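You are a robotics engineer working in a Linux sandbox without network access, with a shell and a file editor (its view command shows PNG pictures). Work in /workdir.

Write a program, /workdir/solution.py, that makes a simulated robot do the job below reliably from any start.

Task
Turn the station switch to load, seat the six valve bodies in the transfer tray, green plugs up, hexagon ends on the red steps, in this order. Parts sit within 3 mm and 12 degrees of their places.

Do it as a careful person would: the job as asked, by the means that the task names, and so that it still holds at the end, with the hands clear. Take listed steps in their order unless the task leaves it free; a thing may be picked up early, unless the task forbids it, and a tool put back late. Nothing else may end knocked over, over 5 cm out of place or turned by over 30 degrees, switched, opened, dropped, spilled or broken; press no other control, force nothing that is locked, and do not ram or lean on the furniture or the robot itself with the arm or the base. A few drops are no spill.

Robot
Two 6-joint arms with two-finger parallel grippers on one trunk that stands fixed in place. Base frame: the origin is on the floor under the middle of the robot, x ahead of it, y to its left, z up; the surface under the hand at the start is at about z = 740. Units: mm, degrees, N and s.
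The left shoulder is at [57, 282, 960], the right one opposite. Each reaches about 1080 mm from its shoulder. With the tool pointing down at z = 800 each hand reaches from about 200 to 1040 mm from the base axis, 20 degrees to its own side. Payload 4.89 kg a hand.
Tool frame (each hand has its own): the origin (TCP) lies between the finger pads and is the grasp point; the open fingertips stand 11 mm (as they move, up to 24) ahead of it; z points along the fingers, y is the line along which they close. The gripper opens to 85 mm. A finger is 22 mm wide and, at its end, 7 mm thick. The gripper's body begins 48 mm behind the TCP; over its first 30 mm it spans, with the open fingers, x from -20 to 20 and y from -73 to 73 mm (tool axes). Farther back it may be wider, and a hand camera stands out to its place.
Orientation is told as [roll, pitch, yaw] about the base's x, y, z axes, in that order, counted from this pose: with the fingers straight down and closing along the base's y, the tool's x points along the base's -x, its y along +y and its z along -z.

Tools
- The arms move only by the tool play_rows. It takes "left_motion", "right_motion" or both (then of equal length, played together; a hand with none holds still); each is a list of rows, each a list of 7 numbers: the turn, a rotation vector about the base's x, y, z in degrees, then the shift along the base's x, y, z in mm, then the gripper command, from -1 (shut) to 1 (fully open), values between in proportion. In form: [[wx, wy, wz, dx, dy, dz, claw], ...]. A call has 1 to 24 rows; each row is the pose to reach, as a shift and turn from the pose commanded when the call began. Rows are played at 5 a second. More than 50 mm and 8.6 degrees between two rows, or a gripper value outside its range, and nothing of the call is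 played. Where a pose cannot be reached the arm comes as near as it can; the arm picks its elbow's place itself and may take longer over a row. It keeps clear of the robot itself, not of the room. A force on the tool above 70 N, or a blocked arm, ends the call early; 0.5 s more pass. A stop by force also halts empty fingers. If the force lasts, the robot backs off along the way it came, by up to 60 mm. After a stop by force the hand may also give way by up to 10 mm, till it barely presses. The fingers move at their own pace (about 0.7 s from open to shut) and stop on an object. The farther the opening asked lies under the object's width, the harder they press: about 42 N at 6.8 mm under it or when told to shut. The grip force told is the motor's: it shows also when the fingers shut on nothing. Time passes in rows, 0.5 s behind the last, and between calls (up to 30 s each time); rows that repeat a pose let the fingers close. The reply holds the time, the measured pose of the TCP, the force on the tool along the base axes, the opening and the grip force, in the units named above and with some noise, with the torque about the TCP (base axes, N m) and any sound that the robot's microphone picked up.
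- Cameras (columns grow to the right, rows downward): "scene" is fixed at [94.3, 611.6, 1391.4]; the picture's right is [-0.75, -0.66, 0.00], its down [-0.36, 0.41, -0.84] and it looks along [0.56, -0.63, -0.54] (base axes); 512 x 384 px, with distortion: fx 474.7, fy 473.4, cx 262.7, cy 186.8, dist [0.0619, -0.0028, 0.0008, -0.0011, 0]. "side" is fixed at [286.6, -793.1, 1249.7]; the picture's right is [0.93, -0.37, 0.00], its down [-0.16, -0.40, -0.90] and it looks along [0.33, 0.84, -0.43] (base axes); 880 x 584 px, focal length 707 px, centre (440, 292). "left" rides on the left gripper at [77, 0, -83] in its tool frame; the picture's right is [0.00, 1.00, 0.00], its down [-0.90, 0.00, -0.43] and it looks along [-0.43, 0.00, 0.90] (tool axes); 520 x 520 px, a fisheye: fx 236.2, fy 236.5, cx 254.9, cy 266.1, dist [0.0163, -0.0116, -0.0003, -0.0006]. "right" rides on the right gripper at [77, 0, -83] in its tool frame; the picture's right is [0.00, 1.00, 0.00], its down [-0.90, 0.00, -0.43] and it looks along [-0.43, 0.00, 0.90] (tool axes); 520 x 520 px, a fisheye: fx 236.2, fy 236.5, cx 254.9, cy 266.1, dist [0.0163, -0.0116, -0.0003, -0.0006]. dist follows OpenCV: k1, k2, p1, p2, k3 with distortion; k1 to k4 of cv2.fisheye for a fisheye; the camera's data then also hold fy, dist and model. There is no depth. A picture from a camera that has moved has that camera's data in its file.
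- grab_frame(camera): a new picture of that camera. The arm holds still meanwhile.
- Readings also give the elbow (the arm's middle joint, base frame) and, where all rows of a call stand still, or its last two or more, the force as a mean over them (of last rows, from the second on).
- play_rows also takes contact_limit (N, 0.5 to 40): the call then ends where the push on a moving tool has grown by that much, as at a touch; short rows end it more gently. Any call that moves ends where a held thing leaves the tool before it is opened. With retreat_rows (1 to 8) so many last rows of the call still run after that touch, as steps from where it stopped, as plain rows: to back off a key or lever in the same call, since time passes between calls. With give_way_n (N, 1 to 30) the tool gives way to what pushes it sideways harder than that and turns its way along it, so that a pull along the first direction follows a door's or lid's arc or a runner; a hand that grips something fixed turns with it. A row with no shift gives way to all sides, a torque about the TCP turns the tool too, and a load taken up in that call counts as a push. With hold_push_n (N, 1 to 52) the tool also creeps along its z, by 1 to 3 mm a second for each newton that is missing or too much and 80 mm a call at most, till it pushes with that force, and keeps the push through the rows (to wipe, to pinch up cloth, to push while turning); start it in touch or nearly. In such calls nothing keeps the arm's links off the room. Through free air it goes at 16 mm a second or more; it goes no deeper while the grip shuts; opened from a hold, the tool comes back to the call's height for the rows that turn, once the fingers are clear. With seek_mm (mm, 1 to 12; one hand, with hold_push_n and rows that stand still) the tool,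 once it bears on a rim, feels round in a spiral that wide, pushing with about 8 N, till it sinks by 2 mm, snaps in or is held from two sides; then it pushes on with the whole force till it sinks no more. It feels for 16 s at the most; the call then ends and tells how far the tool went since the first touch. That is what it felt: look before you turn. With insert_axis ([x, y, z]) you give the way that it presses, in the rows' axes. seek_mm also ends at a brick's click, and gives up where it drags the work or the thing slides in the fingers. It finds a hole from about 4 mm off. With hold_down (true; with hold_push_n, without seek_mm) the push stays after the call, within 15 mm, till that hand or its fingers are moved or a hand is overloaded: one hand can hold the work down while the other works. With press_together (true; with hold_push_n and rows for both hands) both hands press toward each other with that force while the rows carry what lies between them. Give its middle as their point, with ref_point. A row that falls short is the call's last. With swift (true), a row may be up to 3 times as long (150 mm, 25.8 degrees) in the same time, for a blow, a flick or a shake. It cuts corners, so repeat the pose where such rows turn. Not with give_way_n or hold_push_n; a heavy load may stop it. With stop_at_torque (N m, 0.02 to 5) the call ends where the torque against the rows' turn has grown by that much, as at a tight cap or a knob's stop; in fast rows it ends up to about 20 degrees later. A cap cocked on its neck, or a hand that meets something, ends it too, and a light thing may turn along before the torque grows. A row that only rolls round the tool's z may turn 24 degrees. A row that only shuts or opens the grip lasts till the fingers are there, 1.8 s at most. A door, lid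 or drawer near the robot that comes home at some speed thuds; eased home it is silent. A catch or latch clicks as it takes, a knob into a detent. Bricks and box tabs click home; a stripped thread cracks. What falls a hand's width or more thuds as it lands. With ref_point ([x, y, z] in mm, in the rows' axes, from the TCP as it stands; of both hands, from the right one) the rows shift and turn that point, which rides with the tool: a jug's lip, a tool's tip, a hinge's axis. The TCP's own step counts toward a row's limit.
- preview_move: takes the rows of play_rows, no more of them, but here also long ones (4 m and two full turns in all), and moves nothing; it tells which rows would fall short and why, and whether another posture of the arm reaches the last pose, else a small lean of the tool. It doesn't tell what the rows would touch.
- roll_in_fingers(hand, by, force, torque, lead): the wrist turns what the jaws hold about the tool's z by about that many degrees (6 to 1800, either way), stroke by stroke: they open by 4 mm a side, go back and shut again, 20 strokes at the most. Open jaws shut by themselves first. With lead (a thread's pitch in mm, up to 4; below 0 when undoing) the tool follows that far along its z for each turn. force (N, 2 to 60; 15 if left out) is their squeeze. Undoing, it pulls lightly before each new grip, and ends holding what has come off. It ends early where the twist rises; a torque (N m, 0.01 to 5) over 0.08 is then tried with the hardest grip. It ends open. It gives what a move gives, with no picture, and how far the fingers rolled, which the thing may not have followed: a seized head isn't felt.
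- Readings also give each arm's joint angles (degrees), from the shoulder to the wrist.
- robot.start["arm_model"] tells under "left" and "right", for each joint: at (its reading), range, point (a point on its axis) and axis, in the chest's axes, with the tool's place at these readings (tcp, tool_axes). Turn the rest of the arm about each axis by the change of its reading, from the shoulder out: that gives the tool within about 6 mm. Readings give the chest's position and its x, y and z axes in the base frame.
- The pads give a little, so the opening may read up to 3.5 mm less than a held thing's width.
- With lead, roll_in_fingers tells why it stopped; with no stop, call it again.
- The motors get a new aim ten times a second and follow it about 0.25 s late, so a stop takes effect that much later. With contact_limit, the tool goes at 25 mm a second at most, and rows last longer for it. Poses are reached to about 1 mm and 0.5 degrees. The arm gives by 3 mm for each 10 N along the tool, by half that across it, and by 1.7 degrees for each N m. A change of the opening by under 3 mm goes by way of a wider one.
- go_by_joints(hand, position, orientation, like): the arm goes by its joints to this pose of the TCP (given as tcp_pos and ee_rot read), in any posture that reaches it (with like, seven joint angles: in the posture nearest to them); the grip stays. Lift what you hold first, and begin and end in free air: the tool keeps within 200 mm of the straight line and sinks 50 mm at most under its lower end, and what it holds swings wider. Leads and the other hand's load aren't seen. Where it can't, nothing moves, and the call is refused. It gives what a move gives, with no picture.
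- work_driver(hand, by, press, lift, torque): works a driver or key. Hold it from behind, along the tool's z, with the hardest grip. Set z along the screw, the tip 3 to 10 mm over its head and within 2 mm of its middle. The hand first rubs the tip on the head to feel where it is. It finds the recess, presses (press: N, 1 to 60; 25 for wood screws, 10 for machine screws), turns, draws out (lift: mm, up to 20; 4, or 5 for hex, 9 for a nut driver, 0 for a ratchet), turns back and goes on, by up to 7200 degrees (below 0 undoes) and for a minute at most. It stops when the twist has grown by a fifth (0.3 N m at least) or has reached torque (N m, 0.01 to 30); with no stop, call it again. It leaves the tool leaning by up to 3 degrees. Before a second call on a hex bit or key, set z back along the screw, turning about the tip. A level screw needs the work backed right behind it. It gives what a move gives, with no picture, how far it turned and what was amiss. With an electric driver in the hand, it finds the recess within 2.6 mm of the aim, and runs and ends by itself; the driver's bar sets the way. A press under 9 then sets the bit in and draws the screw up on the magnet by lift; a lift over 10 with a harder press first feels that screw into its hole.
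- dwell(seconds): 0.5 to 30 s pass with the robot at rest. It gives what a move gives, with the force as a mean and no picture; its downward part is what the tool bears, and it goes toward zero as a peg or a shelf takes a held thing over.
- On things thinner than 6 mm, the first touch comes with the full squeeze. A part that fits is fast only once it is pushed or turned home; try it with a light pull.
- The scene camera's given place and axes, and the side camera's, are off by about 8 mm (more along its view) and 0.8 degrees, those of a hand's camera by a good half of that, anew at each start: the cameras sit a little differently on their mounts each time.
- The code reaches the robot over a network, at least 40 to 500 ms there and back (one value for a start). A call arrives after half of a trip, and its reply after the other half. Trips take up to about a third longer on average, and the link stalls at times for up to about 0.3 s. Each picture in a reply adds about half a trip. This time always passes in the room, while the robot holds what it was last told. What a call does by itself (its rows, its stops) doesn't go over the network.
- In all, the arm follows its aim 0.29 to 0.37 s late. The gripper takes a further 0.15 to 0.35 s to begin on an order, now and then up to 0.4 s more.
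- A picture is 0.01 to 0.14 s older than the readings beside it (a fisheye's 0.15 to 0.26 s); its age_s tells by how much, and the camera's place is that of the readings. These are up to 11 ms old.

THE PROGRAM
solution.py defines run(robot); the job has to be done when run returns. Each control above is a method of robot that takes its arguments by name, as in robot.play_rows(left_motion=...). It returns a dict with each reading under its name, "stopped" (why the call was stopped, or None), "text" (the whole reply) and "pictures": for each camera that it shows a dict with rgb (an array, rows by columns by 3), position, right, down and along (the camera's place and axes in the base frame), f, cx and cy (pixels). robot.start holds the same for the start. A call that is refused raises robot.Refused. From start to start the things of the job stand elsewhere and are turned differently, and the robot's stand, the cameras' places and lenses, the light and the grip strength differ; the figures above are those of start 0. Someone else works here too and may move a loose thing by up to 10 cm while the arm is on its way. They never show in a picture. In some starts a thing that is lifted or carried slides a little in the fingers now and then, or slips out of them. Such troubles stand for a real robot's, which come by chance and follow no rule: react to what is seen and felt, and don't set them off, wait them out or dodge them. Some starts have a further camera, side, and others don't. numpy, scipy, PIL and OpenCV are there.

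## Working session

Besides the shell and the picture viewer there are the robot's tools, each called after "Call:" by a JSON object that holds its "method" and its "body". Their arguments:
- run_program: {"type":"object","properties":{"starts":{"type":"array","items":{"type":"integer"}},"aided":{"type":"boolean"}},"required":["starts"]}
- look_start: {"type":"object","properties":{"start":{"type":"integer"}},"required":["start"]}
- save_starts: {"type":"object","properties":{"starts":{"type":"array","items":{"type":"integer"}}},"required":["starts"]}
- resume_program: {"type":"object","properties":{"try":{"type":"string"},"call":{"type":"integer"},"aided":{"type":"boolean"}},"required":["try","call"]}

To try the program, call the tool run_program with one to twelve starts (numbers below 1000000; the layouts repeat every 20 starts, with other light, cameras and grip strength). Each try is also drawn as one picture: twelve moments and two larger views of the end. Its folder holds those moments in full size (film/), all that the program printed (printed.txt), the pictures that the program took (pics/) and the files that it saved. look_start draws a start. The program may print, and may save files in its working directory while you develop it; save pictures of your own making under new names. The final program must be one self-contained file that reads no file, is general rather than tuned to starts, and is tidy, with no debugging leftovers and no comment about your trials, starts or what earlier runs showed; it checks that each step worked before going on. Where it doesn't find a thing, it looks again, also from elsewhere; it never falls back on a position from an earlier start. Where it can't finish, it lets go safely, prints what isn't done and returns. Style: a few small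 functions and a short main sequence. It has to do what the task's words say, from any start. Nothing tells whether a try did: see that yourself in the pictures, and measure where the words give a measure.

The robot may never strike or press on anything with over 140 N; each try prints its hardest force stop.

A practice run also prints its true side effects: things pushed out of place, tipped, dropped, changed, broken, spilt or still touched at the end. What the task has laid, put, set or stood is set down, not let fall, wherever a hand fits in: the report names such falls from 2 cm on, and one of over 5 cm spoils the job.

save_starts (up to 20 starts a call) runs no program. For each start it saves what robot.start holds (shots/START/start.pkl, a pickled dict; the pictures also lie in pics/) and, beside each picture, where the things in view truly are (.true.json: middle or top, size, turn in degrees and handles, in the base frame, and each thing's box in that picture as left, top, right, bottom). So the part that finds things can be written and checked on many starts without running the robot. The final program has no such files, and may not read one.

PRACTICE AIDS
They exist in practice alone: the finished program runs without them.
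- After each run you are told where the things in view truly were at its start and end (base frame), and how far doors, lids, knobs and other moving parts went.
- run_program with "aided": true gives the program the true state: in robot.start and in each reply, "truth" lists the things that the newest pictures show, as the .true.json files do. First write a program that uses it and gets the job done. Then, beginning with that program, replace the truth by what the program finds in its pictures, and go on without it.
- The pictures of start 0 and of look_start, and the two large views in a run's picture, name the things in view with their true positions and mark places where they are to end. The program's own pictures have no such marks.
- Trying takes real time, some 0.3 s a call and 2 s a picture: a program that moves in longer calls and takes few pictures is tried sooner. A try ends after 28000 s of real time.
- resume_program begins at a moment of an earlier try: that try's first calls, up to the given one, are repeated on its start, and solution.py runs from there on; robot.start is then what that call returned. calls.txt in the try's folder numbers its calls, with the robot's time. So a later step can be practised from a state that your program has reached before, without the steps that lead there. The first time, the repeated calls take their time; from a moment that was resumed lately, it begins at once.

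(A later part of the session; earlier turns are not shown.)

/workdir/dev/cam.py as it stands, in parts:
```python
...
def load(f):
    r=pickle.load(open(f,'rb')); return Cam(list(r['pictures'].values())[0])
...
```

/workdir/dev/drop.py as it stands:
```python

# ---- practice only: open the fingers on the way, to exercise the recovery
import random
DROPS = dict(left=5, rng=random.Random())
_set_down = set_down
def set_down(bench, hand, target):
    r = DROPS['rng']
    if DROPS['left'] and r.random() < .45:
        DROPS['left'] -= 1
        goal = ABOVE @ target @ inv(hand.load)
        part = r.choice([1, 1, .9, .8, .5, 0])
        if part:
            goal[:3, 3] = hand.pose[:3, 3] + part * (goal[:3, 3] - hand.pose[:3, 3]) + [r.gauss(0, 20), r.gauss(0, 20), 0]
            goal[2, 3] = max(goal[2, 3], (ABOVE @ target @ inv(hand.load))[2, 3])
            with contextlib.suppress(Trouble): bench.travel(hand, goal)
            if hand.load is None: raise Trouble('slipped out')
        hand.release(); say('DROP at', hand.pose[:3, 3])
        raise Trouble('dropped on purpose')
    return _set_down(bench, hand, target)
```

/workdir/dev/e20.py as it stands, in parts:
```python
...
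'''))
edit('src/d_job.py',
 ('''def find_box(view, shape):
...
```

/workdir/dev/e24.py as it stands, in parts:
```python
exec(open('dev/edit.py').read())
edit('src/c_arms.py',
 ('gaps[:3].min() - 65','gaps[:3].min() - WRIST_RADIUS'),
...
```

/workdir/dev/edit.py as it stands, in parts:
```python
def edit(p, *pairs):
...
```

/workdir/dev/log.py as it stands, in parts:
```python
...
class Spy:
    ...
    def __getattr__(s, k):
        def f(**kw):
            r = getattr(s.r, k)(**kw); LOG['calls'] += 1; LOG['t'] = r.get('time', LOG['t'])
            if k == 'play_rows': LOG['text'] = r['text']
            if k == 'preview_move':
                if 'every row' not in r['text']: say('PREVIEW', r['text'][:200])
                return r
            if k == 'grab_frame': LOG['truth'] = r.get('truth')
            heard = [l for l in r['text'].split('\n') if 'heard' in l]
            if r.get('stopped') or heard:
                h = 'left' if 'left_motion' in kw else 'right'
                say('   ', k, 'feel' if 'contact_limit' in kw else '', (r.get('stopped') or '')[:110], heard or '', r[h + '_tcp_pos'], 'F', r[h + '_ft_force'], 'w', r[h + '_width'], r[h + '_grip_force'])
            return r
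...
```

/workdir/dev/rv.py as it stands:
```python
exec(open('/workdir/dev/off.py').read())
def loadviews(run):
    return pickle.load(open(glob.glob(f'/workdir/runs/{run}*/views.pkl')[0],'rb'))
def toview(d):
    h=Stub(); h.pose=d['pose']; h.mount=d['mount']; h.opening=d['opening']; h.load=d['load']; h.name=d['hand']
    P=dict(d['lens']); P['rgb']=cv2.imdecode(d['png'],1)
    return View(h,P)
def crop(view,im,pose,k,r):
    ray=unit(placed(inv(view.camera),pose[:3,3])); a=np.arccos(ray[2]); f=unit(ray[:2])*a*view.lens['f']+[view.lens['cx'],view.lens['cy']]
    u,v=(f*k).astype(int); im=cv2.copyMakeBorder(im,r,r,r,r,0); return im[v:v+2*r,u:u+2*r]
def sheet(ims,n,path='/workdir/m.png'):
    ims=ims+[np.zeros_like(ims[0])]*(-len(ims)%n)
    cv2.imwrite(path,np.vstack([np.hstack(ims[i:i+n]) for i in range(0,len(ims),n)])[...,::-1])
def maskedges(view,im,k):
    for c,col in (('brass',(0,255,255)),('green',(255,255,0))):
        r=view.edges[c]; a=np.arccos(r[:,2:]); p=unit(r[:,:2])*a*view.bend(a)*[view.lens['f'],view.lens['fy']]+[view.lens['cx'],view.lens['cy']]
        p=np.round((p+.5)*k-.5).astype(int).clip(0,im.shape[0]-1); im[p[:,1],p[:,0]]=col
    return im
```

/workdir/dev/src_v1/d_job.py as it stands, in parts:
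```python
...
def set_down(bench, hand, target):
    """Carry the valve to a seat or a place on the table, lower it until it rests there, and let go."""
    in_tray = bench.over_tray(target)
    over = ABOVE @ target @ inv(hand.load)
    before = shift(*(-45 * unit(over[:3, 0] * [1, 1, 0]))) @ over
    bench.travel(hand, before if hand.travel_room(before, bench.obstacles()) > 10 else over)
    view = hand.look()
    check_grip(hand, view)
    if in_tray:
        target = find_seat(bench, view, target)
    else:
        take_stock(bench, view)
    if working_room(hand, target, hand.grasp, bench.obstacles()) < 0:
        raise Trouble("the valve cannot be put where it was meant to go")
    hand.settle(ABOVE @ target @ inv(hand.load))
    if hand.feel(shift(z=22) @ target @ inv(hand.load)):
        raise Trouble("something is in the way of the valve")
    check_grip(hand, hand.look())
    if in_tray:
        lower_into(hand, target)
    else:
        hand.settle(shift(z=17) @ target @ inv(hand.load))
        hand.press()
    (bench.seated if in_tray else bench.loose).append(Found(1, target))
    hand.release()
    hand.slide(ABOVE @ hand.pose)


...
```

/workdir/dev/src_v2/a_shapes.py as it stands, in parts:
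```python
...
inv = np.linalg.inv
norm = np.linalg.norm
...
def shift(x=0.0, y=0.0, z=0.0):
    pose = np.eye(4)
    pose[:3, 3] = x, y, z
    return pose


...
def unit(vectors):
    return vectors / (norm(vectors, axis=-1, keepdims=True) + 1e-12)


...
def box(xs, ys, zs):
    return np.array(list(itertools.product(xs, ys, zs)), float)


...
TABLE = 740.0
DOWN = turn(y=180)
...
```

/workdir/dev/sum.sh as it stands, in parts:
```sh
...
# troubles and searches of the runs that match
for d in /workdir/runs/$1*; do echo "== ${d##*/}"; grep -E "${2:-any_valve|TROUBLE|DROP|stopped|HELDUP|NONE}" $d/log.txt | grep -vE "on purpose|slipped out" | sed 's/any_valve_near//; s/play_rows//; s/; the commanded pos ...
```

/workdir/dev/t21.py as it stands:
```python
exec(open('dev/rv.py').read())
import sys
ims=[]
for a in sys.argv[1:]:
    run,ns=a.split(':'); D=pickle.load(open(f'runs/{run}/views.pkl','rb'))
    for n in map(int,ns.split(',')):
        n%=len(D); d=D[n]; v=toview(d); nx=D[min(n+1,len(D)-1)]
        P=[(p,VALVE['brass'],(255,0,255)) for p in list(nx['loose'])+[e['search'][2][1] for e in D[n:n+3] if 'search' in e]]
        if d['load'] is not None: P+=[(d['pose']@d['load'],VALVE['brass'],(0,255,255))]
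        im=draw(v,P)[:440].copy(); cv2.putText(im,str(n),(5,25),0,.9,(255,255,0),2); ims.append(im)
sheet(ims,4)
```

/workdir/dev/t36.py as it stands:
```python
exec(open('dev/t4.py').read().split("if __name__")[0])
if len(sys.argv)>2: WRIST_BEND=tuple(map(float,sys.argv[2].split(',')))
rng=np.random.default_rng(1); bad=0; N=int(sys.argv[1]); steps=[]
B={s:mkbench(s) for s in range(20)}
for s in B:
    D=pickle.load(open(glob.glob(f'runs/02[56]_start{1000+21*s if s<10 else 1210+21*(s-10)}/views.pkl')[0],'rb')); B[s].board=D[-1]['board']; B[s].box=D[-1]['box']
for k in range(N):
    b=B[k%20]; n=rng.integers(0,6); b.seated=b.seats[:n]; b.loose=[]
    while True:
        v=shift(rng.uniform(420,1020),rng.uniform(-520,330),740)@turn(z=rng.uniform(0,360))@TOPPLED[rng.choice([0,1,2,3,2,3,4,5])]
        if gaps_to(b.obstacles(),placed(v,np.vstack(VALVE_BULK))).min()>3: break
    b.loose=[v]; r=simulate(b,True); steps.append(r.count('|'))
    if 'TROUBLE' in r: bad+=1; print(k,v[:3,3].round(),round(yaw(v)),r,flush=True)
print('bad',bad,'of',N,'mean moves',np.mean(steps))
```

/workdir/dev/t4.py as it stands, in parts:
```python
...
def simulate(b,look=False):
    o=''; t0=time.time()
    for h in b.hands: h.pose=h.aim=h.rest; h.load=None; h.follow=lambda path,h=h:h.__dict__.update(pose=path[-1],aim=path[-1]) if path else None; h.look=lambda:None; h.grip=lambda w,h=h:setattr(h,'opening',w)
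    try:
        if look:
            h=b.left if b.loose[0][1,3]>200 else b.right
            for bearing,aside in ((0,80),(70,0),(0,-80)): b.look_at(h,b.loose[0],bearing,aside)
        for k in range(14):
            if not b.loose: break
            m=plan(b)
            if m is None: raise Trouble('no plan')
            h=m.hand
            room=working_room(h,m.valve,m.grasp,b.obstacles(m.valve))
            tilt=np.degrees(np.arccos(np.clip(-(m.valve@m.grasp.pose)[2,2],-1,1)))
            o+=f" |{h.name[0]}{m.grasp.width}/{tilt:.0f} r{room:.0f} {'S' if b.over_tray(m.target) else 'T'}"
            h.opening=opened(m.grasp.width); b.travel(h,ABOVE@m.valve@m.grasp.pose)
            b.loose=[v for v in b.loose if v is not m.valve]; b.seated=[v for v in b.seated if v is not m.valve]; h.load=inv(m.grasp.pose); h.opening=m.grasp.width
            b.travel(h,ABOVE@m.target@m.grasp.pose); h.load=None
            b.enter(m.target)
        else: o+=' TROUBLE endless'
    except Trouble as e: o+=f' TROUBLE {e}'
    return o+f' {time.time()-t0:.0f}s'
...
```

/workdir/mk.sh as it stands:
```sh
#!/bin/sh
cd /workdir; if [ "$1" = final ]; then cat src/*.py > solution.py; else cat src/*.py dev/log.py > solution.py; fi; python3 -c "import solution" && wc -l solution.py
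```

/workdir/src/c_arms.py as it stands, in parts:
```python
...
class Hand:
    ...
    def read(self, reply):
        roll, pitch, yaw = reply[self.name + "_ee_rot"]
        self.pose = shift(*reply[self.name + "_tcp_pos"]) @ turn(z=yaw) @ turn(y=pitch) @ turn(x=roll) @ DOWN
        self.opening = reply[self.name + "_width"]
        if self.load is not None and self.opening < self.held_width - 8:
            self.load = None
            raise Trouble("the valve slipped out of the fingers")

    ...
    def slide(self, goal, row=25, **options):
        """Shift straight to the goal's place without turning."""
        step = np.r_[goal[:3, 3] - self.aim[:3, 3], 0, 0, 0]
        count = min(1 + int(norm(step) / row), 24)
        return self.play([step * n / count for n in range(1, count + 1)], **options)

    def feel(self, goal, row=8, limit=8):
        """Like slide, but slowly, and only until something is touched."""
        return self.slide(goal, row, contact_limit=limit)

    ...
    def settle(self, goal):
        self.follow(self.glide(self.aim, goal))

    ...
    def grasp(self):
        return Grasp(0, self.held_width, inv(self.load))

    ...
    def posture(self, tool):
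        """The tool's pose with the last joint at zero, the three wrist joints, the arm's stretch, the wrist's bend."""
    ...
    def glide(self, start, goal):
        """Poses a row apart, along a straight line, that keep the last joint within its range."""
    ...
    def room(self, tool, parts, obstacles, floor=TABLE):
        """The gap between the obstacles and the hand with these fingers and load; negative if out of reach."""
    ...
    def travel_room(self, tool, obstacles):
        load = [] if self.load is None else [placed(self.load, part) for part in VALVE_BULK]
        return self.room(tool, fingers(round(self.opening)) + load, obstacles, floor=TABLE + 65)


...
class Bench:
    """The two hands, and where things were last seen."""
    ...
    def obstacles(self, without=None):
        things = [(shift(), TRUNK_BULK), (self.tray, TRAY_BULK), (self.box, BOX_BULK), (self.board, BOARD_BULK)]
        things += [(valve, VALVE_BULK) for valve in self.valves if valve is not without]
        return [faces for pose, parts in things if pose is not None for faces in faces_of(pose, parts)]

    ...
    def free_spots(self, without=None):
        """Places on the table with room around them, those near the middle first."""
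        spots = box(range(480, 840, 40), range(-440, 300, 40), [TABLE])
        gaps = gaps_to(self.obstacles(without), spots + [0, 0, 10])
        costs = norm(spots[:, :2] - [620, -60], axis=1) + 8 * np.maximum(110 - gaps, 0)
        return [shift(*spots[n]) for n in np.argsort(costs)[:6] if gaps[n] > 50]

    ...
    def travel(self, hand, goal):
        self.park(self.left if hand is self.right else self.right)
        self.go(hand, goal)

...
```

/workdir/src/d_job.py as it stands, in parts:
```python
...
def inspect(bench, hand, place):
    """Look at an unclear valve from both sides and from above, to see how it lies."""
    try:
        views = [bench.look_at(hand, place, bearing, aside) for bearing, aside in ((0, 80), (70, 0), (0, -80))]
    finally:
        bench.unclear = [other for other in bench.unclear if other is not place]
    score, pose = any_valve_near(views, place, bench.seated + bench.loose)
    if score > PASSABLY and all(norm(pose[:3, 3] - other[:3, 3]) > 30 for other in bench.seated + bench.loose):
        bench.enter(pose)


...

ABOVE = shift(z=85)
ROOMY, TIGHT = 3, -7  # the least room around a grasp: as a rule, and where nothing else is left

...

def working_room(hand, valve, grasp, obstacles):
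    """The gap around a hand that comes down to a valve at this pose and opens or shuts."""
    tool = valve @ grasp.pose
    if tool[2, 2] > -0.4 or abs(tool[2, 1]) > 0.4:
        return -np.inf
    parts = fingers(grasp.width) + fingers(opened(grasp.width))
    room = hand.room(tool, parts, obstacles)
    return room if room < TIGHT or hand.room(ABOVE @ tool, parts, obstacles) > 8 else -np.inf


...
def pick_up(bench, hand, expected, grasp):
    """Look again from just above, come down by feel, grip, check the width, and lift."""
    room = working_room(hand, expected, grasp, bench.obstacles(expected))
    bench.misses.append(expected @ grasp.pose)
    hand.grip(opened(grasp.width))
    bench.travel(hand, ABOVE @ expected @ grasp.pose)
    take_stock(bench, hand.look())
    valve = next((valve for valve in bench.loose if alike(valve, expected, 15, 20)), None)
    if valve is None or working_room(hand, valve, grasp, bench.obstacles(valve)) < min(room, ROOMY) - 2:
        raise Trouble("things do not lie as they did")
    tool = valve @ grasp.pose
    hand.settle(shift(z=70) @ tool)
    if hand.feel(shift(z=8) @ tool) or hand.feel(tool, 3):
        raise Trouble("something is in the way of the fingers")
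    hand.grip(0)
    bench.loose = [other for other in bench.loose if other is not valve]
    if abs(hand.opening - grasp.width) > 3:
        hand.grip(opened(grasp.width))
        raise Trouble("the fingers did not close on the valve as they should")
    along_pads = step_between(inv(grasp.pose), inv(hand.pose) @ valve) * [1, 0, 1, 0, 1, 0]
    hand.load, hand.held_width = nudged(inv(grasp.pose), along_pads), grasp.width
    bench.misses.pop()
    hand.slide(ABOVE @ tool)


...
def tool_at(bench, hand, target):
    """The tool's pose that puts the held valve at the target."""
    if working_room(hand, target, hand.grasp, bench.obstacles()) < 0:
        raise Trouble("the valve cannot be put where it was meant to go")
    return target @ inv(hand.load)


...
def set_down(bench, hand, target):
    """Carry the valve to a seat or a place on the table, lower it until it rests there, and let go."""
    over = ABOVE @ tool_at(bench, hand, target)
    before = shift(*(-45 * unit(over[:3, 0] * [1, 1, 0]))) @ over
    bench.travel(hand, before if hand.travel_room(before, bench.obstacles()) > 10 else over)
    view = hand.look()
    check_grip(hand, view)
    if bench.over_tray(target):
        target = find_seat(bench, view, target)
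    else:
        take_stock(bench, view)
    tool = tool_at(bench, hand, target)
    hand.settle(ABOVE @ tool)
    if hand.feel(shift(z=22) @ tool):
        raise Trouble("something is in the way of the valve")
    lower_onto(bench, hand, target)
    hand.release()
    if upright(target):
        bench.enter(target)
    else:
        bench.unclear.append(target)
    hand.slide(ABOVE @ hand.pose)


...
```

Call:
{"method": "run_program", "body": {"starts": [61002,61028,61046,61073,61094,61118,61121,61145], "aided": true}}

```text
start 61002: the program ran to its end; ended at 848 s after 658 calls; force stops 0; side effects: none; picture: runs/033_start61002/film.png
truly, at the start (base frame, mm): station switch middle [788.0, 385.0, 806.0], turned to -40.0 degrees (shut -40.0, open 40.0); transfer tray middle [623.0, 244.0, 751.0], turned 138.0 degrees; plugged valve body middle [780.0, -148.0, 769.0], turned -55.0 degrees; plugged valve body middle [703.0, 4.0, 769.0], turned -4.0 degrees; plugged valve body middle [680.0, -122.0, 769.0], turned -149.0 degrees; plugged valve body middle [620.0, -282.0, 769.0], turned 15.0 degrees; plugged valve body middle [874.0, -230.0, 769.0], turned 139.0 degrees; plugged valve body middle [922.0, -84.0, 769.0], turned -75.0 degrees
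truly, at the end (base frame, mm): station switch middle [788.0, 385.0, 806.0], turned to 40.0 degrees (shut -40.0, open 40.0); transfer tray middle [623.0, 244.0, 751.0], turned 138.0 degrees; plugged valve body middle [647.0, 271.0, 779.0], turned -133.0 degrees; plugged valve body middle [704.0, 220.0, 779.0], turned -132.0 degrees; plugged valve body middle [654.0, 166.0, 779.0], turned 48.0 degrees; plugged valve body middle [542.0, 267.0, 779.0], turned 47.0 degrees; plugged valve body middle [599.0, 217.0, 779.0], turned 48.0 degrees; plugged valve body middle [591.0, 322.0, 779.0], turned -132.0 degrees
truly, parts that move: station switch turns from -40 (shut) to 40 (open) degrees: -40 at the start, -40 to 40 on the way, 40 at the end
The switch is at LOAD.
Looking again: dropped on purpose
Looking again: the fingers did not close on the valve as they should
Looking again: dropped on purpose
Looking again: dropped on purpose
Looking again: dropped on purpose
Looking again: dropped on purpose
Trying again: the valve cannot be put where it was meant to go
All six valves are seated.

start 61028: the program ran to its end; ended at 789 s after 524 calls; force stops 0; side effects: none; picture: runs/033_start61028/film.png
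truly, at the start (base frame, mm): station switch middle [738.0, 285.0, 806.0], turned to -40.0 degrees (shut -40.0, open 40.0); transfer tray middle [731.0, 43.0, 751.0], turned -11.0 degrees; plugged valve body middle [706.0, -213.0, 769.0], turned 143.0 degrees; plugged valve body middle [602.0, -129.0, 769.0], turned 38.0 degrees; plugged valve body middle [754.0, -336.0, 769.0], turned -109.0 degrees; plugged valve body middle [671.0, -428.0, 769.0], turned -59.0 degrees; plugged valve body middle [842.0, -207.0, 769.0], turned 104.0 degrees; plugged valve body middle [1006.0, -344.0, 769.0], turned 57.0 degrees
truly, at the end (base frame, mm): station switch middle [738.0, 285.0, 806.0], turned to 40.0 degrees (shut -40.0, open 40.0); transfer tray middle [731.0, 43.0, 751.0], turned -12.0 degrees; plugged valve body middle [738.0, 79.0, 779.0], turned -102.0 degrees; plugged valve body middle [725.0, 7.0, 779.0], turned 79.0 degrees; plugged valve body middle [813.0, 64.0, 779.0], turned -101.0 degrees; plugged valve body middle [664.0, 94.0, 779.0], turned -101.0 degrees; plugged valve body middle [650.0, 22.0, 779.0], turned 78.0 degrees; plugged valve body middle [797.0, -8.0, 779.0], turned 79.0 degrees
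truly, parts that move: station switch turns from -40 (shut) to 40 (open) degrees: -40 at the start, -40 to 40 on the way, 40 at the end
The switch is at LOAD.
Looking again: dropped on purpose
Looking again: dropped on purpose
Looking again: dropped on purpose
Looking again: dropped on purpose
Looking again: things do not lie as they did
Looking again: dropped on purpose
All six valves are seated.

start 61046: the program ran to its end; ended at 1188 s after 845 calls; force stops 0; side effects: none; picture: runs/033_start61046/film.png
truly, at the start (base frame, mm): station switch middle [738.0, 285.0, 806.0], turned to -40.0 degrees (shut -40.0, open 40.0); transfer tray middle [775.0, 66.0, 751.0], turned -12.0 degrees; plugged valve body middle [652.0, -199.0, 769.0], turned 159.0 degrees; plugged valve body middle [539.0, -394.0, 769.0], turned -166.0 degrees; plugged valve body middle [637.0, -324.0, 769.0], turned 120.0 degrees; plugged valve body middle [766.0, -239.0, 769.0], turned 15.0 degrees; plugged valve body middle [833.0, -146.0, 769.0], turned -85.0 degrees; plugged valve body middle [868.0, -261.0, 769.0], turned -77.0 degrees
truly, at the end (base frame, mm): station switch middle [738.0, 285.0, 806.0], turned to 40.0 degrees (shut -40.0, open 40.0); transfer tray middle [775.0, 66.0, 751.0], turned -12.0 degrees; plugged valve body middle [841.0, 15.0, 779.0], turned 78.0 degrees; plugged valve body middle [782.0, 101.0, 779.0], turned -102.0 degrees; plugged valve body middle [693.0, 46.0, 779.0], turned 78.0 degrees; plugged valve body middle [767.0, 31.0, 779.0], turned 78.0 degrees; plugged valve body middle [857.0, 87.0, 779.0], turned -102.0 degrees; plugged valve body middle [709.0, 117.0, 779.0], turned -102.0 degrees
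truly, parts that move: station switch turns from -40 (shut) to 40 (open) degrees: -40 at the start, -40 to 40 on the way, 40 at the end
The switch is at LOAD.
Looking again: dropped on purpose
Looking again: the valve slipped out of the fingers
Looking again: the valve slipped out of the fingers
Looking again: slipped out
Looking again: dropped on purpose
Looking again: dropped on purpose
Looking again: the valve slipped out of the fingers
Looking again: dropped on purpose
Looking again: the valve slipped out of the fingers
Looking again: the valve slipped out of the fingers
All six valves are seated.

start 61073: the program ran to its end; ended at 1053 s after 620 calls; force stops 0; side effects: none; picture: runs/033_start61073/film.png
truly, at the start (base frame, mm): station switch middle [738.0, 385.0, 806.0], turned to -40.0 degrees (shut -40.0, open 40.0); transfer tray middle [801.0, 68.0, 751.0], turned -86.0 degrees; plugged valve body middle [867.0, -260.0, 769.0], turned 71.0 degrees; plugged valve body middle [790.0, -217.0, 769.0], turned -119.0 degrees; plugged valve body middle [641.0, -279.0, 769.0], turned -32.0 degrees; plugged valve body middle [654.0, 10.0, 769.0], turned 98.0 degrees; plugged valve body middle [855.0, -120.0, 769.0], turned 33.0 degrees; plugged valve body middle [703.0, -191.0, 769.0], turned -135.0 degrees
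truly, at the end (base frame, mm): station switch middle [738.0, 385.0, 806.0], turned to 40.0 degrees (shut -40.0, open 40.0); transfer tray middle [801.0, 68.0, 751.0], turned -86.0 degrees; plugged valve body middle [769.0, -10.0, 779.0], turned 4.0 degrees; plugged valve body middle [764.0, 65.0, 779.0], turned 3.0 degrees; plugged valve body middle [760.0, 142.0, 779.0], turned 4.0 degrees; plugged valve body middle [843.0, -5.0, 779.0], turned -177.0 degrees; plugged valve body middle [833.0, 145.0, 779.0], turned -176.0 degrees; plugged valve body middle [839.0, 70.0, 779.0], turned -177.0 degrees
truly, parts that move: station switch turns from -40 (shut) to 40 (open) degrees: -40 at the start, -40 to 40 on the way, 40 at the end
The switch is at LOAD.
Looking again: dropped on purpose
Looking again: dropped on purpose
Looking again: dropped on purpose
Looking again: dropped on purpose
Looking again: dropped on purpose
All six valves are seated.

start 61094: the program ran to its end; ended at 1208 s after 801 calls; force stops 0; side effects: none; picture: runs/033_start61094/film.png
truly, at the start (base frame, mm): station switch middle [738.0, 385.0, 806.0], turned to -40.0 degrees (shut -40.0, open 40.0); transfer tray middle [735.0, 97.0, 751.0], turned 162.0 degrees; plugged valve body middle [766.0, -87.0, 769.0], turned 46.0 degrees; plugged valve body middle [880.0, -158.0, 769.0], turned 51.0 degrees; plugged valve body middle [771.0, -387.0, 769.0], turned 31.0 degrees; plugged valve body middle [773.0, -183.0, 769.0], turned -29.0 degrees; plugged valve body middle [605.0, -207.0, 769.0], turned -24.0 degrees; plugged valve body middle [557.0, -127.0, 769.0], turned 94.0 degrees
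truly, at the end (base frame, mm): station switch middle [738.0, 385.0, 806.0], turned to 40.0 degrees (shut -40.0, open 40.0); transfer tray middle [735.0, 97.0, 751.0], turned 162.0 degrees; plugged valve body middle [723.0, 62.0, 779.0], turned 72.0 degrees; plugged valve body middle [796.0, 38.0, 779.0], turned 72.0 degrees; plugged valve body middle [817.0, 109.0, 779.0], turned -108.0 degrees; plugged valve body middle [674.0, 156.0, 779.0], turned -109.0 degrees; plugged valve body middle [651.0, 86.0, 779.0], turned 72.0 degrees; plugged valve body middle [747.0, 131.0, 779.0], turned -108.0 degrees
truly, parts that move: station switch turns from -40 (shut) to 40 (open) degrees: -40 at the start, -40 to 40 on the way, 40 at the end
The switch is at LOAD.
Looking again: things do not lie as they did
Looking again: the valve slipped out of the fingers
Looking again: dropped on purpose
Looking again: the valve slipped out of the fingers
Looking again: dropped on purpose
Looking again: dropped on purpose
Looking again: dropped on purpose
Looking again: dropped on purpose
Looking again: the valve slipped out of the fingers
All six valves are seated.

start 61118: the program ran to its end; ended at 516 s after 395 calls; force stops 0; side effects: none; picture: runs/033_start61118/film.png
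truly, at the start (base frame, mm): station switch middle [688.0, 385.0, 806.0], turned to -40.0 degrees (shut -40.0, open 40.0); transfer tray middle [630.0, 146.0, 751.0], turned 76.0 degrees; plugged valve body middle [590.0, -175.0, 769.0], turned 91.0 degrees; plugged valve body middle [732.0, -117.0, 769.0], turned 162.0 degrees; plugged valve body middle [965.0, -220.0, 769.0], turned 36.0 degrees; plugged valve body middle [830.0, -49.0, 769.0], turned 6.0 degrees; plugged valve body middle [773.0, -221.0, 769.0], turned -33.0 degrees; plugged valve body middle [555.0, -74.0, 769.0], turned 5.0 degrees
truly, at the end (base frame, mm): station switch middle [688.0, 385.0, 806.0], turned to 40.0 degrees (shut -40.0, open 40.0); transfer tray middle [630.0, 146.0, 751.0], turned 76.0 degrees; plugged valve body middle [647.0, 62.0, 779.0], turned 166.0 degrees; plugged valve body middle [665.0, 136.0, 779.0], turned 166.0 degrees; plugged valve body middle [576.0, 81.0, 779.0], turned -14.0 degrees; plugged valve body middle [595.0, 155.0, 779.0], turned -14.0 degrees; plugged valve body middle [683.0, 210.0, 779.0], turned 166.0 degrees; plugged valve body middle [613.0, 229.0, 779.0], turned -14.0 degrees
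truly, parts that move: station switch turns from -40 (shut) to 40 (open) degrees: -40 at the start, -40 to 40 on the way, 40 at the end
The switch is at LOAD.
Looking again: dropped on purpose
Looking again: dropped on purpose
All six valves are seated.

start 61121: the program ran to its end; ended at 581 s after 370 calls; force stops 0; side effects: none; picture: runs/033_start61121/film.png
truly, at the start (base frame, mm): station switch middle [638.0, 235.0, 806.0], turned to -40.0 degrees (shut -40.0, open 40.0); transfer tray middle [555.0, -71.0, 751.0], turned 17.0 degrees; plugged valve body middle [413.0, -244.0, 769.0], turned 1.0 degrees; plugged valve body middle [611.0, -405.0, 769.0], turned 170.0 degrees; plugged valve body middle [752.0, -303.0, 769.0], turned -91.0 degrees; plugged valve body middle [621.0, -322.0, 769.0], turned 96.0 degrees; plugged valve body middle [801.0, -367.0, 769.0], turned 180.0 degrees; plugged valve body middle [571.0, -522.0, 769.0], turned 123.0 degrees; leaflet middle [894.0, 24.0, 873.0], turned -86.0 degrees
truly, at the end (base frame, mm): station switch middle [638.0, 235.0, 806.0], turned to 40.0 degrees (shut -40.0, open 40.0); transfer tray middle [555.0, -71.0, 751.0], turned 17.0 degrees; plugged valve body middle [493.0, -128.0, 779.0], turned 107.0 degrees; plugged valve body middle [566.0, -107.0, 779.0], turned 106.0 degrees; plugged valve body middle [545.0, -37.0, 779.0], turned -73.0 degrees; plugged valve body middle [618.0, -15.0, 779.0], turned -74.0 degrees; plugged valve body middle [472.0, -58.0, 779.0], turned -73.0 degrees; plugged valve body middle [640.0, -85.0, 779.0], turned 107.0 degrees
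truly, parts that move: station switch turns from -40 (shut) to 40 (open) degrees: -40 at the start, -40 to 40 on the way, 40 at the end
The switch is at LOAD.
Looking again: the fingers did not close on the valve as they should
Looking again: dropped on purpose
Looking again: dropped on purpose
All six valves are seated.

start 61145: the program ran to its end; ended at 2090 s after 1412 calls; force stops 0; side effects: ld body5 on the floor; picture: runs/033_start61145/film.png
truly, at the start (base frame, mm): station switch middle [738.0, 385.0, 806.0], turned to -40.0 degrees (shut -40.0, open 40.0); transfer tray middle [663.0, 143.0, 751.0], turned 135.0 degrees; plugged valve body middle [576.0, -74.0, 769.0], turned -35.0 degrees; plugged valve body middle [760.0, -229.0, 769.0], turned 16.0 degrees; plugged valve body middle [627.0, -236.0, 769.0], turned 132.0 degrees; plugged valve body middle [839.0, -359.0, 769.0], turned 49.0 degrees; plugged valve body middle [885.0, 6.0, 769.0], turned 81.0 degrees; plugged valve body middle [862.0, -118.0, 769.0], turned -45.0 degrees
truly, at the end (base frame, mm): station switch middle [738.0, 385.0, 806.0], turned to 40.0 degrees (shut -40.0, open 40.0); transfer tray middle [663.0, 143.0, 751.0], turned 135.0 degrees; plugged valve body middle [689.0, 169.0, 779.0], turned -135.0 degrees; plugged valve body middle [583.0, 171.0, 779.0], turned 46.0 degrees; plugged valve body middle [635.0, 223.0, 779.0], turned -135.0 degrees; plugged valve body middle [743.0, 116.0, 779.0], turned -134.0 degrees; plugged valve body middle [637.0, 117.0, 779.0], turned 46.0 degrees; plugged valve body middle [185.0, 388.0, 18.0], turned -69.0 degrees
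truly, parts that move: station switch turns from -40 (shut) to 40 (open) degrees: -40 at the start, -40 to 40 on the way, 40 at the end
The switch is at LOAD.
Looking again: dropped on purpose
Looking again: something is in the way of the fingers
Looking again: something is in the way of the fingers
Looking again: the fingers did not close on the valve as they should
Looking again: something is in the way of the fingers
Looking again: something is in the way of the fingers
Looking again: something is in the way of the fingers
Looking again: something is in the way of the fingers
Looking again: something is in the way of the fingers
Looking again: something is in the way of the fingers
Looking again: something is in the way of the fingers
Looking again: something is in the way of the fingers
Looking again: something is in the way of the fingers
Looking again: something is in the way of the fingers
Looking again: dropped on purpose
Looking again: dropped on purpose
Looking again: the fingers did not close on the valve as they should
Not done: the other valves were not found or cannot be gripped; 1 of the valves are not seated.
```

```bash
cd /workdir; ./mk.sh final; grep -hE "HELDUP|PREVIEW|NOWAY" runs/033*/log.txt | cut -c1-250 | head; grep -E "plan|any_valve|TROUBLE|DROP|stopped|ASIDE" runs/033_start61145/log.txt | sed 's/any_valve_near//; s/play_rows//; s/; the commanded pose[^[]*//; s/cpu.*//; s/ each .*//; s/^\[[0-9]*s /[/; s/  */ /g; s/stopped in row//; s/ F \[.*//; s/ -> .*//; s/(right hand).*\[/[/; s/(left hand).*\[/[/' | grep -v "in the way" | cut -c1-150 | head -90
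```

```text
1199 solution.py
[114s c90 p16] NOWAY right (711.6,3.0,860.7 y176.4 t179.9) 19.100429520483317 (693.4,241.4,871.1 y48.1 t179.9) -inf board (980.8,6.8,740.0 y3.2 t0.0)
[c79 p15] plan right valve (861.5,-116.2,761.0 y-45.3 t0.0) grasp w42 x9 cost-1 tilt0
[c93 p16] DROP at [759.6 42.5 871.6]
[c116 p21] at [738.8 14.1] score 0.80 (738.1,29.2,769.1 y-86.2 t100.9) err[-0.3 0.2 0.5] dy0.8 tt102
[c116 p21] plan left valve (738.1,29.2,769.1 y-86.2 t100.9) grasp w54 x-0 cost12 tilt44
[c126 p22] feel  7 [730.7, 26.3, 813.1]
[c150 p27] at [741.1 23.8] score 0.78 (738.1,29.3,769.2 y-86.2 t101.3) err[-0.3 0.4 0.5] dy0.8 tt102
[c150 p27] plan left valve (738.1,29.3,769.2 y-86.2 t101.3) grasp w54 x-0 cost15 tilt44
[c160 p28] feel  7 [730.8, 25.0, 812.8]
[c184 p33] at [740.1 23. ] score 0.53 (737.4,28.4,774.1 y96.6 t104.2) err[-0.4 -3.1 5. ] dy-176.4 tt102
[c184 p33] plan left valve (737.4,28.4,774.1 y96.6 t104.2) grasp w43 x-17 cost10 tilt39
[c197 p34] pick_up TROUBLE the fingers did not close on the valve as they should
[c221 p39] at [741.4 28.6] score 0.80 (737.6,29.5,769.2 y-87.9 t99.6) err[ 0.2 -0.2 -0.2] dy0.1 tt100
[c221 p39] plan left valve (737.6,29.5,769.2 y-87.9 t99.6) grasp w54 x-0 cost11 tilt53
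[c233 p40] feel  7 [728.2, 25.8, 812.3]
[c263 p46] at [738.4 25.6] score 0.81 (737.6,29.6,769.4 y-87.7 t99.5) err[ 0.3 -0.2 -0. ] dy0.3 tt100
[c263 p46] plan left valve (737.6,29.6,769.4 y-87.7 t99.5) grasp w54 x-0 cost14 tilt53
[c275 p47] feel  7 [727.9, 26.5, 812.2]
[c305 p53] at [739.3 29.9] score 0.80 (737.6,29.6,769.1 y-87.7 t99.1) err[ 0.2 -0.2 -0.3] dy0.3 tt99
[c305 p53] plan left valve (737.6,29.6,769.1 y-87.7 t99.1) grasp w54 x-0 cost17 tilt53
[c315 p54] feel  6 [730.2, 26.1, 812.9]
[c343 p60] at [738.7 28.1] score 0.80 (737.9,29.9,769.1 y-87.5 t97.6) err[-0.5 -0.1 0. ] dy0.5 tt99
[c343 p60] plan right valve (737.9,29.9,769.1 y-87.5 t97.6) grasp w54 x-0 cost17 tilt41
[c351 p61] feel  7 [731.2, 25.6, 812.2]
[c373 p66] at [739.5 16.8] score 0.76 (738.0,31.3,768.9 y-85.4 t101.8) err[-0.3 -0.7 -0.9] dy0.6 tt103
[c373 p66] plan right valve (738.0,31.3,768.9 y-85.4 t101.8) grasp w54 x-0 cost10 tilt31
[c381 p67] feel  7 [743.7, 28.3, 811.3]
[c403 p72] at [742.8 22.9] score 0.81 (739.0,32.0,769.0 y-90.0 t90.1) err[0.5 0. 0. ] dy-0.0 tt90
[c403 p72] plan left valve (739.0,32.0,769.0 y-90.0 t90.1) grasp w54 x-0 cost17 tilt48
[c415 p73] feel  7 [730.7, 28.2, 812.7]
[c441 p78] at [738.2 19.9] score 0.81 (739.0,32.0,768.9 y-90.1 t90.6) err[-0.5 0.1 -0.2] dy-0.1 tt90
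[c441 p78] plan right valve (739.0,32.0,768.9 y-90.1 t90.6) grasp w54 x-0 cost11 tilt36
[c449 p79] feel  7 [733.9, 28.3, 813.3]
[c471 p84] at [741.8 18. ] score 0.81 (739.1,32.1,768.9 y-89.6 t90.1) err[-0.4 0. -0.1] dy0.4 tt90
[c471 p84] plan right valve (739.1,32.1,768.9 y-89.6 t90.1) grasp w54 x-0 cost11 tilt26
[c479 p85] feel  7 [736.6, 27.9, 812.0]
[c501 p90] at [743.3 23. ] score 0.82 (739.3,32.6,769.5 y-89.3 t90.0) err[-0.2 0.5 0.5] dy0.7 tt90
[c501 p90] plan right valve (739.3,32.6,769.5 y-89.3 t90.0) grasp w54 x-0 cost11 tilt27
[c509 p91] feel  7 [737.3, 28.1, 811.6]
[c531 p96] at [746.2 31.5] score 0.82 (740.9,37.2,769.9 y-80.3 t97.0) err[ 0.5 0.2 -0.1] dy-0.3 tt97
[c531 p96] plan right valve (740.9,37.2,769.9 y-80.3 t97.0) grasp w54 x-0 cost12 tilt25
[c539 p97] feel  7 [741.1, 32.4, 811.1]
[c561 p102] at [746.9 43.2] score 0.79 (739.6,40.0,771.3 y-68.2 t106.5) err[-0.3 0.1 -0.1] dy-0.2 tt106
[c561 p102] plan right valve (739.6,40.0,771.3 y-68.2 t106.5) grasp w43 x-17 cost10 tilt28
[c607 p110] at [480. 40.] score 0.81 (480.3,39.5,761.5 y0.9 t110.0) err[ 0.4 -0.5 0.6] dy0.9 tt112
[c607 p110] plan right valve (480.3,39.5,761.5 y0.9 t110.0) grasp w54 x-0 cost8 tilt60
[c625 p111] DROP at [478.9 38.5 854.2]
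[c684 p125] plan right valve (836.9,-358.9,761.0 y49.9 t0.0) grasp w42 x9 cost-1 tilt0
[c702 p126] DROP at [726.2 89.7 871.5]
[c725 p131] at [752.1 93. ] score 0.87 (739.7,103.8,777.2 y-118.9 t21.9) err[0.2 0.6 0.1] dy-0.9 tt22
[c775 p143] plan left valve (739.7,103.8,777.2 y-118.9 t21.9) grasp w42 x9 cost0 tilt22
[c861 p160] plan right valve (575.5,-73.3,761.0 y-35.5 t0.0) grasp w42 x9 cost-1 tilt0
[c874 p161] pick_up TROUBLE the fingers did not close on the valve as they should
[c896 p166] at [609. -10.9] score 0.86 (607.2,-3.0,761.3 y-53.3 t37.6) err[-0.1 -0. 0.1] dy0.7 tt37
[c946 p178] plan right valve (607.2,-3.0,761.3 y-53.3 t37.6) grasp w54 x0 cost4 tilt38
[c1032 p195] plan right valve (625.8,-236.5,761.0 y131.3 t0.0) grasp w42 x9 cost-1 tilt0
[c1118 p212] plan right valve (757.5,-229.3,761.0 y14.4 t0.0) grasp w42 x9 cost-1 tilt0
[c1204 p229] plan right valve (885.3,6.5,761.0 y80.3 t0.0) grasp w42 x8 cost1 tilt14
[c1290 p246] plan NONE 
[c1350 p260] plan NONE 
[c1410 p274] plan NONE 
```

```bash
cd /workdir && python3 - <<'EOF'
exec(open('dev/t4.py').read().split("if __name__")[0])
D=pickle.load(open('runs/033_start61145/views.pkl','rb'))
print('lean of the closing line at the blocked approaches:',[round(float(np.degrees(np.arcsin(abs(D[n-1]['pose'][2,1]))))) for n in (22,28,40,47,54,61,67,73,79,85,91,97)])
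EOF
grep -B3 -A1 "did not close" runs/033_start61145/log.txt runs/033_start61121/log.txt runs/033_start61002/log.txt -h | sed 's/cpu.*//; s/761.0 //g; s/ t0.0//g' | cut -c1-200; python3 dev/t21.py 033_start61145:160,165 033_start61121:$(grep "did not close" runs/033_start61121/log.txt | sed 's/.* p\([0-9]*\)\].*/\1/' | awk '{print $1-1","$1+4}')
```

```text
lean of the closing line at the blocked approaches: [20, 20, 20, 20, 21, 20, 21, 22, 22, 23, 23, 23]
[278s c184 p33] any_valve_near at [740.1  23. ] score 0.53 (737.4,28.4,774.1 y96.6 t104.2) err[-0.4 -3.1  5. ] dy-176.4 tt102 each [0.5, 0.53, 0.57] 
[278s c184 p33] plan left valve (737.4,28.4,774.1 y96.6 t104.2) grasp w43 x-17 cost10 tilt39 -> (480.0,40.0,y0.0 t112.0) 
[294s c191 p34] take_stock seated 0 unclear [] loose (885.1,5.9,y79.4) err[ 0.1 -0.1  0.5] dy-1.6 tt0 (836.9,-358.9,y49.9) err[-2.1  0.1  0.5] dy0.9 tt0 (574.7,-74.7,y-34.0) err[-1.3 -0.7  0.5] dy1.0 
[306s c197 p34] pick_up TROUBLE the fingers did not close on the valve as they should
[320s c207 p36] take_stock seated 0 unclear [[739.0, 19.0]] loose (885.1,5.9,y79.4) err[ 0.1 -0.1  0.5] dy-1.6 tt0 (836.9,-358.9,y49.9) err[-2.1  0.1  0.5] dy0.9 tt0 (574.7,-74.7,y-34.0) err[-1.3 -0.7
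--
[1284s c861 p160] take_stock seated 1 unclear [] loose (885.3,6.5,y80.3) err[0.3 0.5 0.5] dy-0.7 tt0 (575.5,-73.3,y-35.5) err[-0.5  0.7  0.5] dy-0.5 tt0 (625.8,-236.5,y131.3) err[-1.2 -0.5  0.5] dy-0.
[1284s c861 p160] plan right valve (575.5,-73.3,y-35.5) grasp w42 x9 cost-1 tilt0 -> (688.3,169.1,771.0 y-134.6) 
[1298s c868 p161] take_stock seated 1 unclear [] loose (885.3,6.5,y80.3) err[0.3 0.5 0.5] dy-0.7 tt0 (575.8,-73.5,y-34.7) err[-0.2  0.5  0.5] dy0.3 tt0 (625.8,-236.5,y131.3) err[-1.2 -0.5  0.5] dy-0.7
[1308s c874 p161] pick_up TROUBLE the fingers did not close on the valve as they should
[1321s c884 p163] take_stock seated 1 unclear [[609.0, -11.0]] loose (885.3,6.5,y80.3) err[0.3 0.5 0.5] dy-0.7 tt0 (625.8,-236.5,y131.3) err[-1.2 -0.5  0.5] dy-0.7 tt0 (757.5,-229.3,y14.4) err[-2.5 -0
--
[130s c85 p17] take_stock seated 0 unclear [] loose (620.6,-321.5,y95.5) err[-0.4  0.5  0.5] dy-0.5 tt0 (750.8,-301.3,y-90.6) err[-1.2  1.7  0.5] dy0.4 tt0 (801.3,-367.3,760.4 y179.4 t0.3) err[ 0.3 -0
[130s c85 p17] plan right valve (620.6,-321.5,y95.5) grasp w42 x9 cost-1 tilt0 -> (492.7,-127.8,771.0 y106.5) 
[138s c90 p18] take_stock seated 0 unclear [] loose (620.9,-322.5,y96.2) err[-0.1 -0.5  0.5] dy0.2 tt0 (750.8,-301.3,y-90.6) err[-1.2  1.7  0.5] dy0.4 tt0 (801.3,-367.3,760.4 y179.4 t0.3) err[ 0.3 -0.
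[150s c96 p18] pick_up TROUBLE the fingers did not close on the valve as they should
[162s c106 p20] take_stock seated 0 unclear [] loose (750.8,-301.3,y-90.6) err[-1.2  1.7  0.5] dy0.4 tt0 (801.3,-367.3,760.4 y179.4 t0.3) err[ 0.3 -0.2 -0.1] dy-0.6 tt0 (412.2,-243.3,y-0.1) err[-0.8  
--
[129s c104 p19] take_stock seated 0 unclear [] loose (921.3,-85.1,y-74.3) err[-0.7 -1.1  0.5] dy0.7 tt0 (619.7,-282.6,y13.8) err[-0.3 -0.6  0.5] dy-1.2 tt0 (779.5,-148.7,y-54.2) err[-0.5 -0.7  0.5] dy
[129s c104 p19] plan right valve (619.7,-282.6,y13.8) grasp w42 x9 cost-1 tilt0 -> (703.7,220.4,771.0 y-131.9) 
[134s c109 p20] take_stock seated 0 unclear [] loose (921.3,-85.1,y-74.3) err[-0.7 -1.1  0.5] dy0.7 tt0 (619.2,-282.3,y14.8) err[-0.8 -0.3  0.5] dy-0.2 tt0 (779.5,-148.7,y-54.2) err[-0.5 -0.7  0.5] dy
[143s c115 p20] pick_up TROUBLE the fingers did not close on the valve as they should
[154s c125 p22] take_stock seated 0 unclear [] loose (921.3,-85.1,y-74.3) err[-0.7 -1.1  0.5] dy0.7 tt0 (779.5,-148.7,y-54.2) err[-0.5 -0.7  0.5] dy0.8 tt0 (872.8,-230.4,y140.0) err[-1.2 -0.4  0.5] dy
```

View /workdir/m.png

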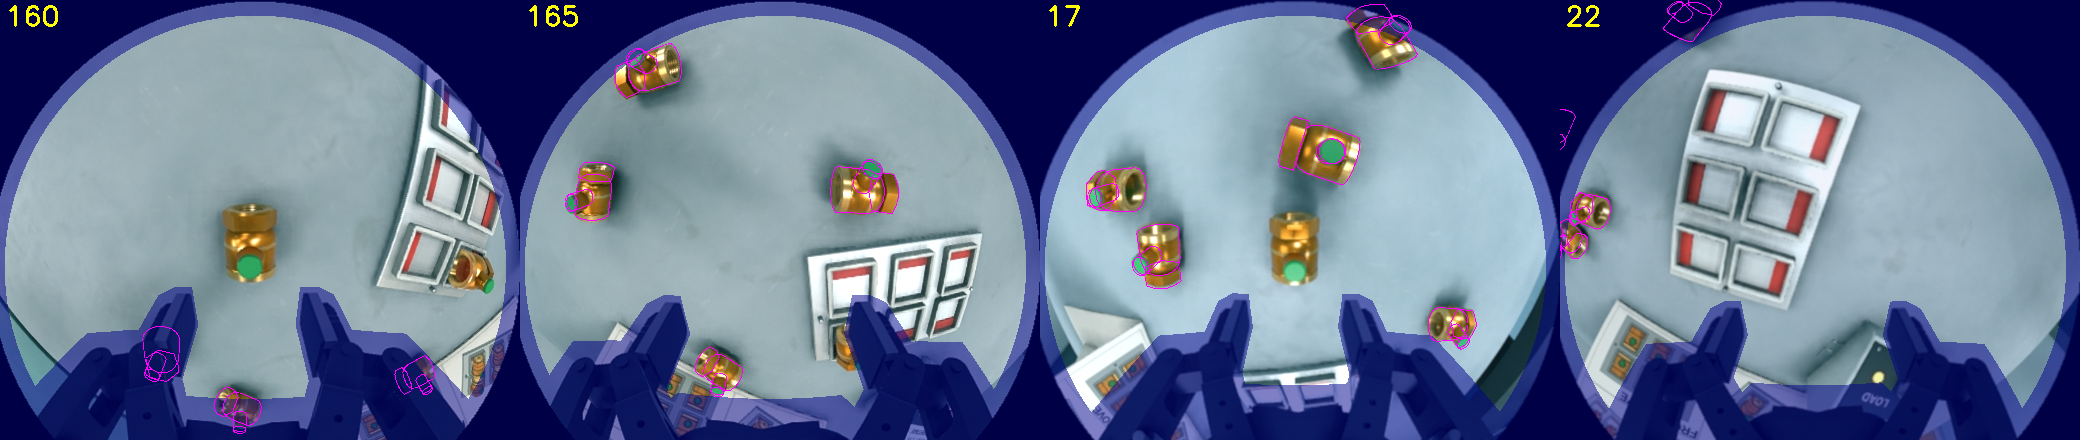

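```bash
cd /workdir && python3 - <<'EOF'
import sys; sys.path.insert(0,'dev')
from edit import edit
edit('src/d_job.py',
 ('''ABOVE = shift(z=85)
ROOMY''','''LIFT = 85
ROOMY'''),
 ('''def working_room(hand, valve, grasp, obstacles):''','''def raised(tool, height=LIFT):
    """The tool drawn upwards along the faces of its pads, so that open fingers pass a valve even if it lies aslant."""
    across = tool[:3, 1]
    return shift(*height * unit([0, 0, 1] - across[2] * across)) @ tool


def working_room(hand, valve, grasp, obstacles):'''),
 ("hand.room(ABOVE @ tool, parts, obstacles)","hand.room(raised(tool), parts, obstacles)"),
 ("bench.travel(hand, ABOVE @ expected @ grasp.pose)","bench.travel(hand, raised(expected @ grasp.pose))"),
 ("hand.settle(shift(z=70) @ tool)","hand.settle(raised(tool, 70))"),
 ("hand.feel(shift(z=8) @ tool) or","hand.feel(raised(tool, 8)) or"),
 ("    hand.slide(ABOVE @ tool)\n","    hand.slide(raised(tool))\n"),
 ("over = ABOVE @ tool_at(bench, hand, target)","over = raised(tool_at(bench, hand, target))"),
 ("    hand.settle(ABOVE @ tool)\n","    hand.settle(raised(tool))\n"),
 ("hand.slide(ABOVE @ hand.pose)","hand.slide(raised(hand.pose))"))
edit('src/c_arms.py',
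 ('''"""Places on the table with room around them, those near the middle first."""
        spots = box(range(480, 840, 40), range(-440, 300, 40), [TABLE])''','''"""Places on the table with room around them and away from its edge, those near the middle first."""
        spots = box(range(520, 880, 40), range(-440, 300, 40), [TABLE])'''),
 ("norm(spots[:, :2] - [620, -60], axis=1)","norm(spots[:, :2] - [660, -100], axis=1)"))
edit('dev/t4.py',("ABOVE@m.valve@m.grasp.pose","raised(m.valve@m.grasp.pose)"),("ABOVE@m.target@m.grasp.pose","raised(m.target@m.grasp.pose)"))
s=open('dev/drop.py').read().replace("ABOVE @ target @ inv(hand.load)","raised(target @ inv(hand.load))"); open('dev/drop.py','w').write(s)
EOF
grep -n ABOVE src/*.py dev/log.py; awk 'length>120' src/*.py; ./mk.sh; (timeout 550 python3 dev/t36.py 320 > /tmp/b.txt & python3 dev/t4.py | grep -c TROUBLE; wait); cat /tmp/b.txt
```

```text
1307 solution.py
0
12 [852. 190. 761.] 101  TROUBLE no plan 0s
46 [927. 278. 761.] 8  |l54/14 r2 T TROUBLE there is no clear way for the hand 0s
77 [988. 297. 761.] -127  TROUBLE no plan 0s
166 [951. 329. 767.] -17  |l42/0 r27 T TROUBLE there is no clear way for the hand 0s
185 [1010. -192.  761.] -41  TROUBLE no plan 0s
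192 [933. 232. 767.] -160  |l42/45 r17 T TROUBLE there is no clear way for the hand 0s
230 [964. 220. 761.] -127  TROUBLE no plan 0s
bad 7 of 320 mean moves 1.890625
```

```bash
cd /workdir && cat > dev/t37.py <<'EOF'
src=open('dev/t36.py').read().replace("r=simulate(b,True)","r=simulate(b,True) if k in (46,166,192) else ''")
src=src.replace("rng=np.random","""
_go=Bench.go
def go(self,h,goal):
    try: _go(self,h,goal)
    except Trouble:
        ob=self.obstacles(); f=lambda p:f'{max(h.travel_room(p,ob),-99):.0f}/{h.posture(p).stretch:.0f}'
        print('load' if h.load is not None else 'empty',h.aim[:3,3].round(),f(h.aim),goal[:3,3].round(),f(goal),'box',self.box[:2,3].round(),'board',self.board[:2,3].round())
        far=h.aim if h.aim[0,3]>goal[0,3] else goal
        for z in (920,990): print(' up',[f(p) for p in h.glide(far,shift(z=z-far[2,3])@far)])
        for y in (150,far[1,3]): print(' back',[f(p) for p in h.glide(far,shift(600,y,1020)@DOWN)][:9])
        raise
Bench.go=go
rng=np.random""",1)
exec(src)
EOF
python3 dev/t37.py 200
```

```text
load [927. 275. 859.] 13/801 [ 680. -111.  855.] 19/609 box [743. 285.] board [935. -37.]
 up ['-99/807', '-99/814']
 up ['-99/808', '-99/815', '-99/824', '-99/834']
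 back ['10/783', '-1/765', '3/747', '6/730', '15/713', '36/696', '57/680', '76/665', '86/650']
 back ['10/781', '-1/761', '2/741', '5/721', '15/702', '36/683', '55/665', '62/647', '75/629']
46 [927. 278. 761.] 8  |l54/14 r2 T TROUBLE there is no clear way for the hand 0s
load [951. 329. 874.] 20/801 [ 680. -120.  874.] 20/728 box [743. 285.] board [935. -37.]
 up ['-99/806', '-99/811']
 up ['-99/810', '-99/820', '-99/832']
 back ['26/789', '28/777', '18/766', '7/755', '5/743', '-2/732', '1/722', '4/711', '15/701']
 back ['26/788', '27/775', '17/762', '7/749', '2/736', '-2/724', '3/711', '6/699', '19/686']
166 [951. 329. 767.] -17  |l42/0 r27 T TROUBLE there is no clear way for the hand 0s
load [929. 244. 890.] 20/707 [ 651. -154.  890.] 20/803 box [693. 234.] board [842. -64.]
 up ['47/711']
 up ['47/711', '58/718', '58/725']
 back ['27/689', '30/672', '22/657', '1/643', '2/631', '17/620', '39/610', '57/602', '59/594']
 back ['28/687', '27/669', '17/652', '1/637', '3/622', '27/609', '51/597', '50/586', '74/576']
192 [933. 232. 767.] -160  |l42/45 r17 T TROUBLE there is no clear way for the hand 0s
bad 3 of 200 mean moves 0.015
```

```bash
cd /workdir && ./mk.sh && cat dev/drop.py >> solution.py
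```

```text
1307 solution.py
```

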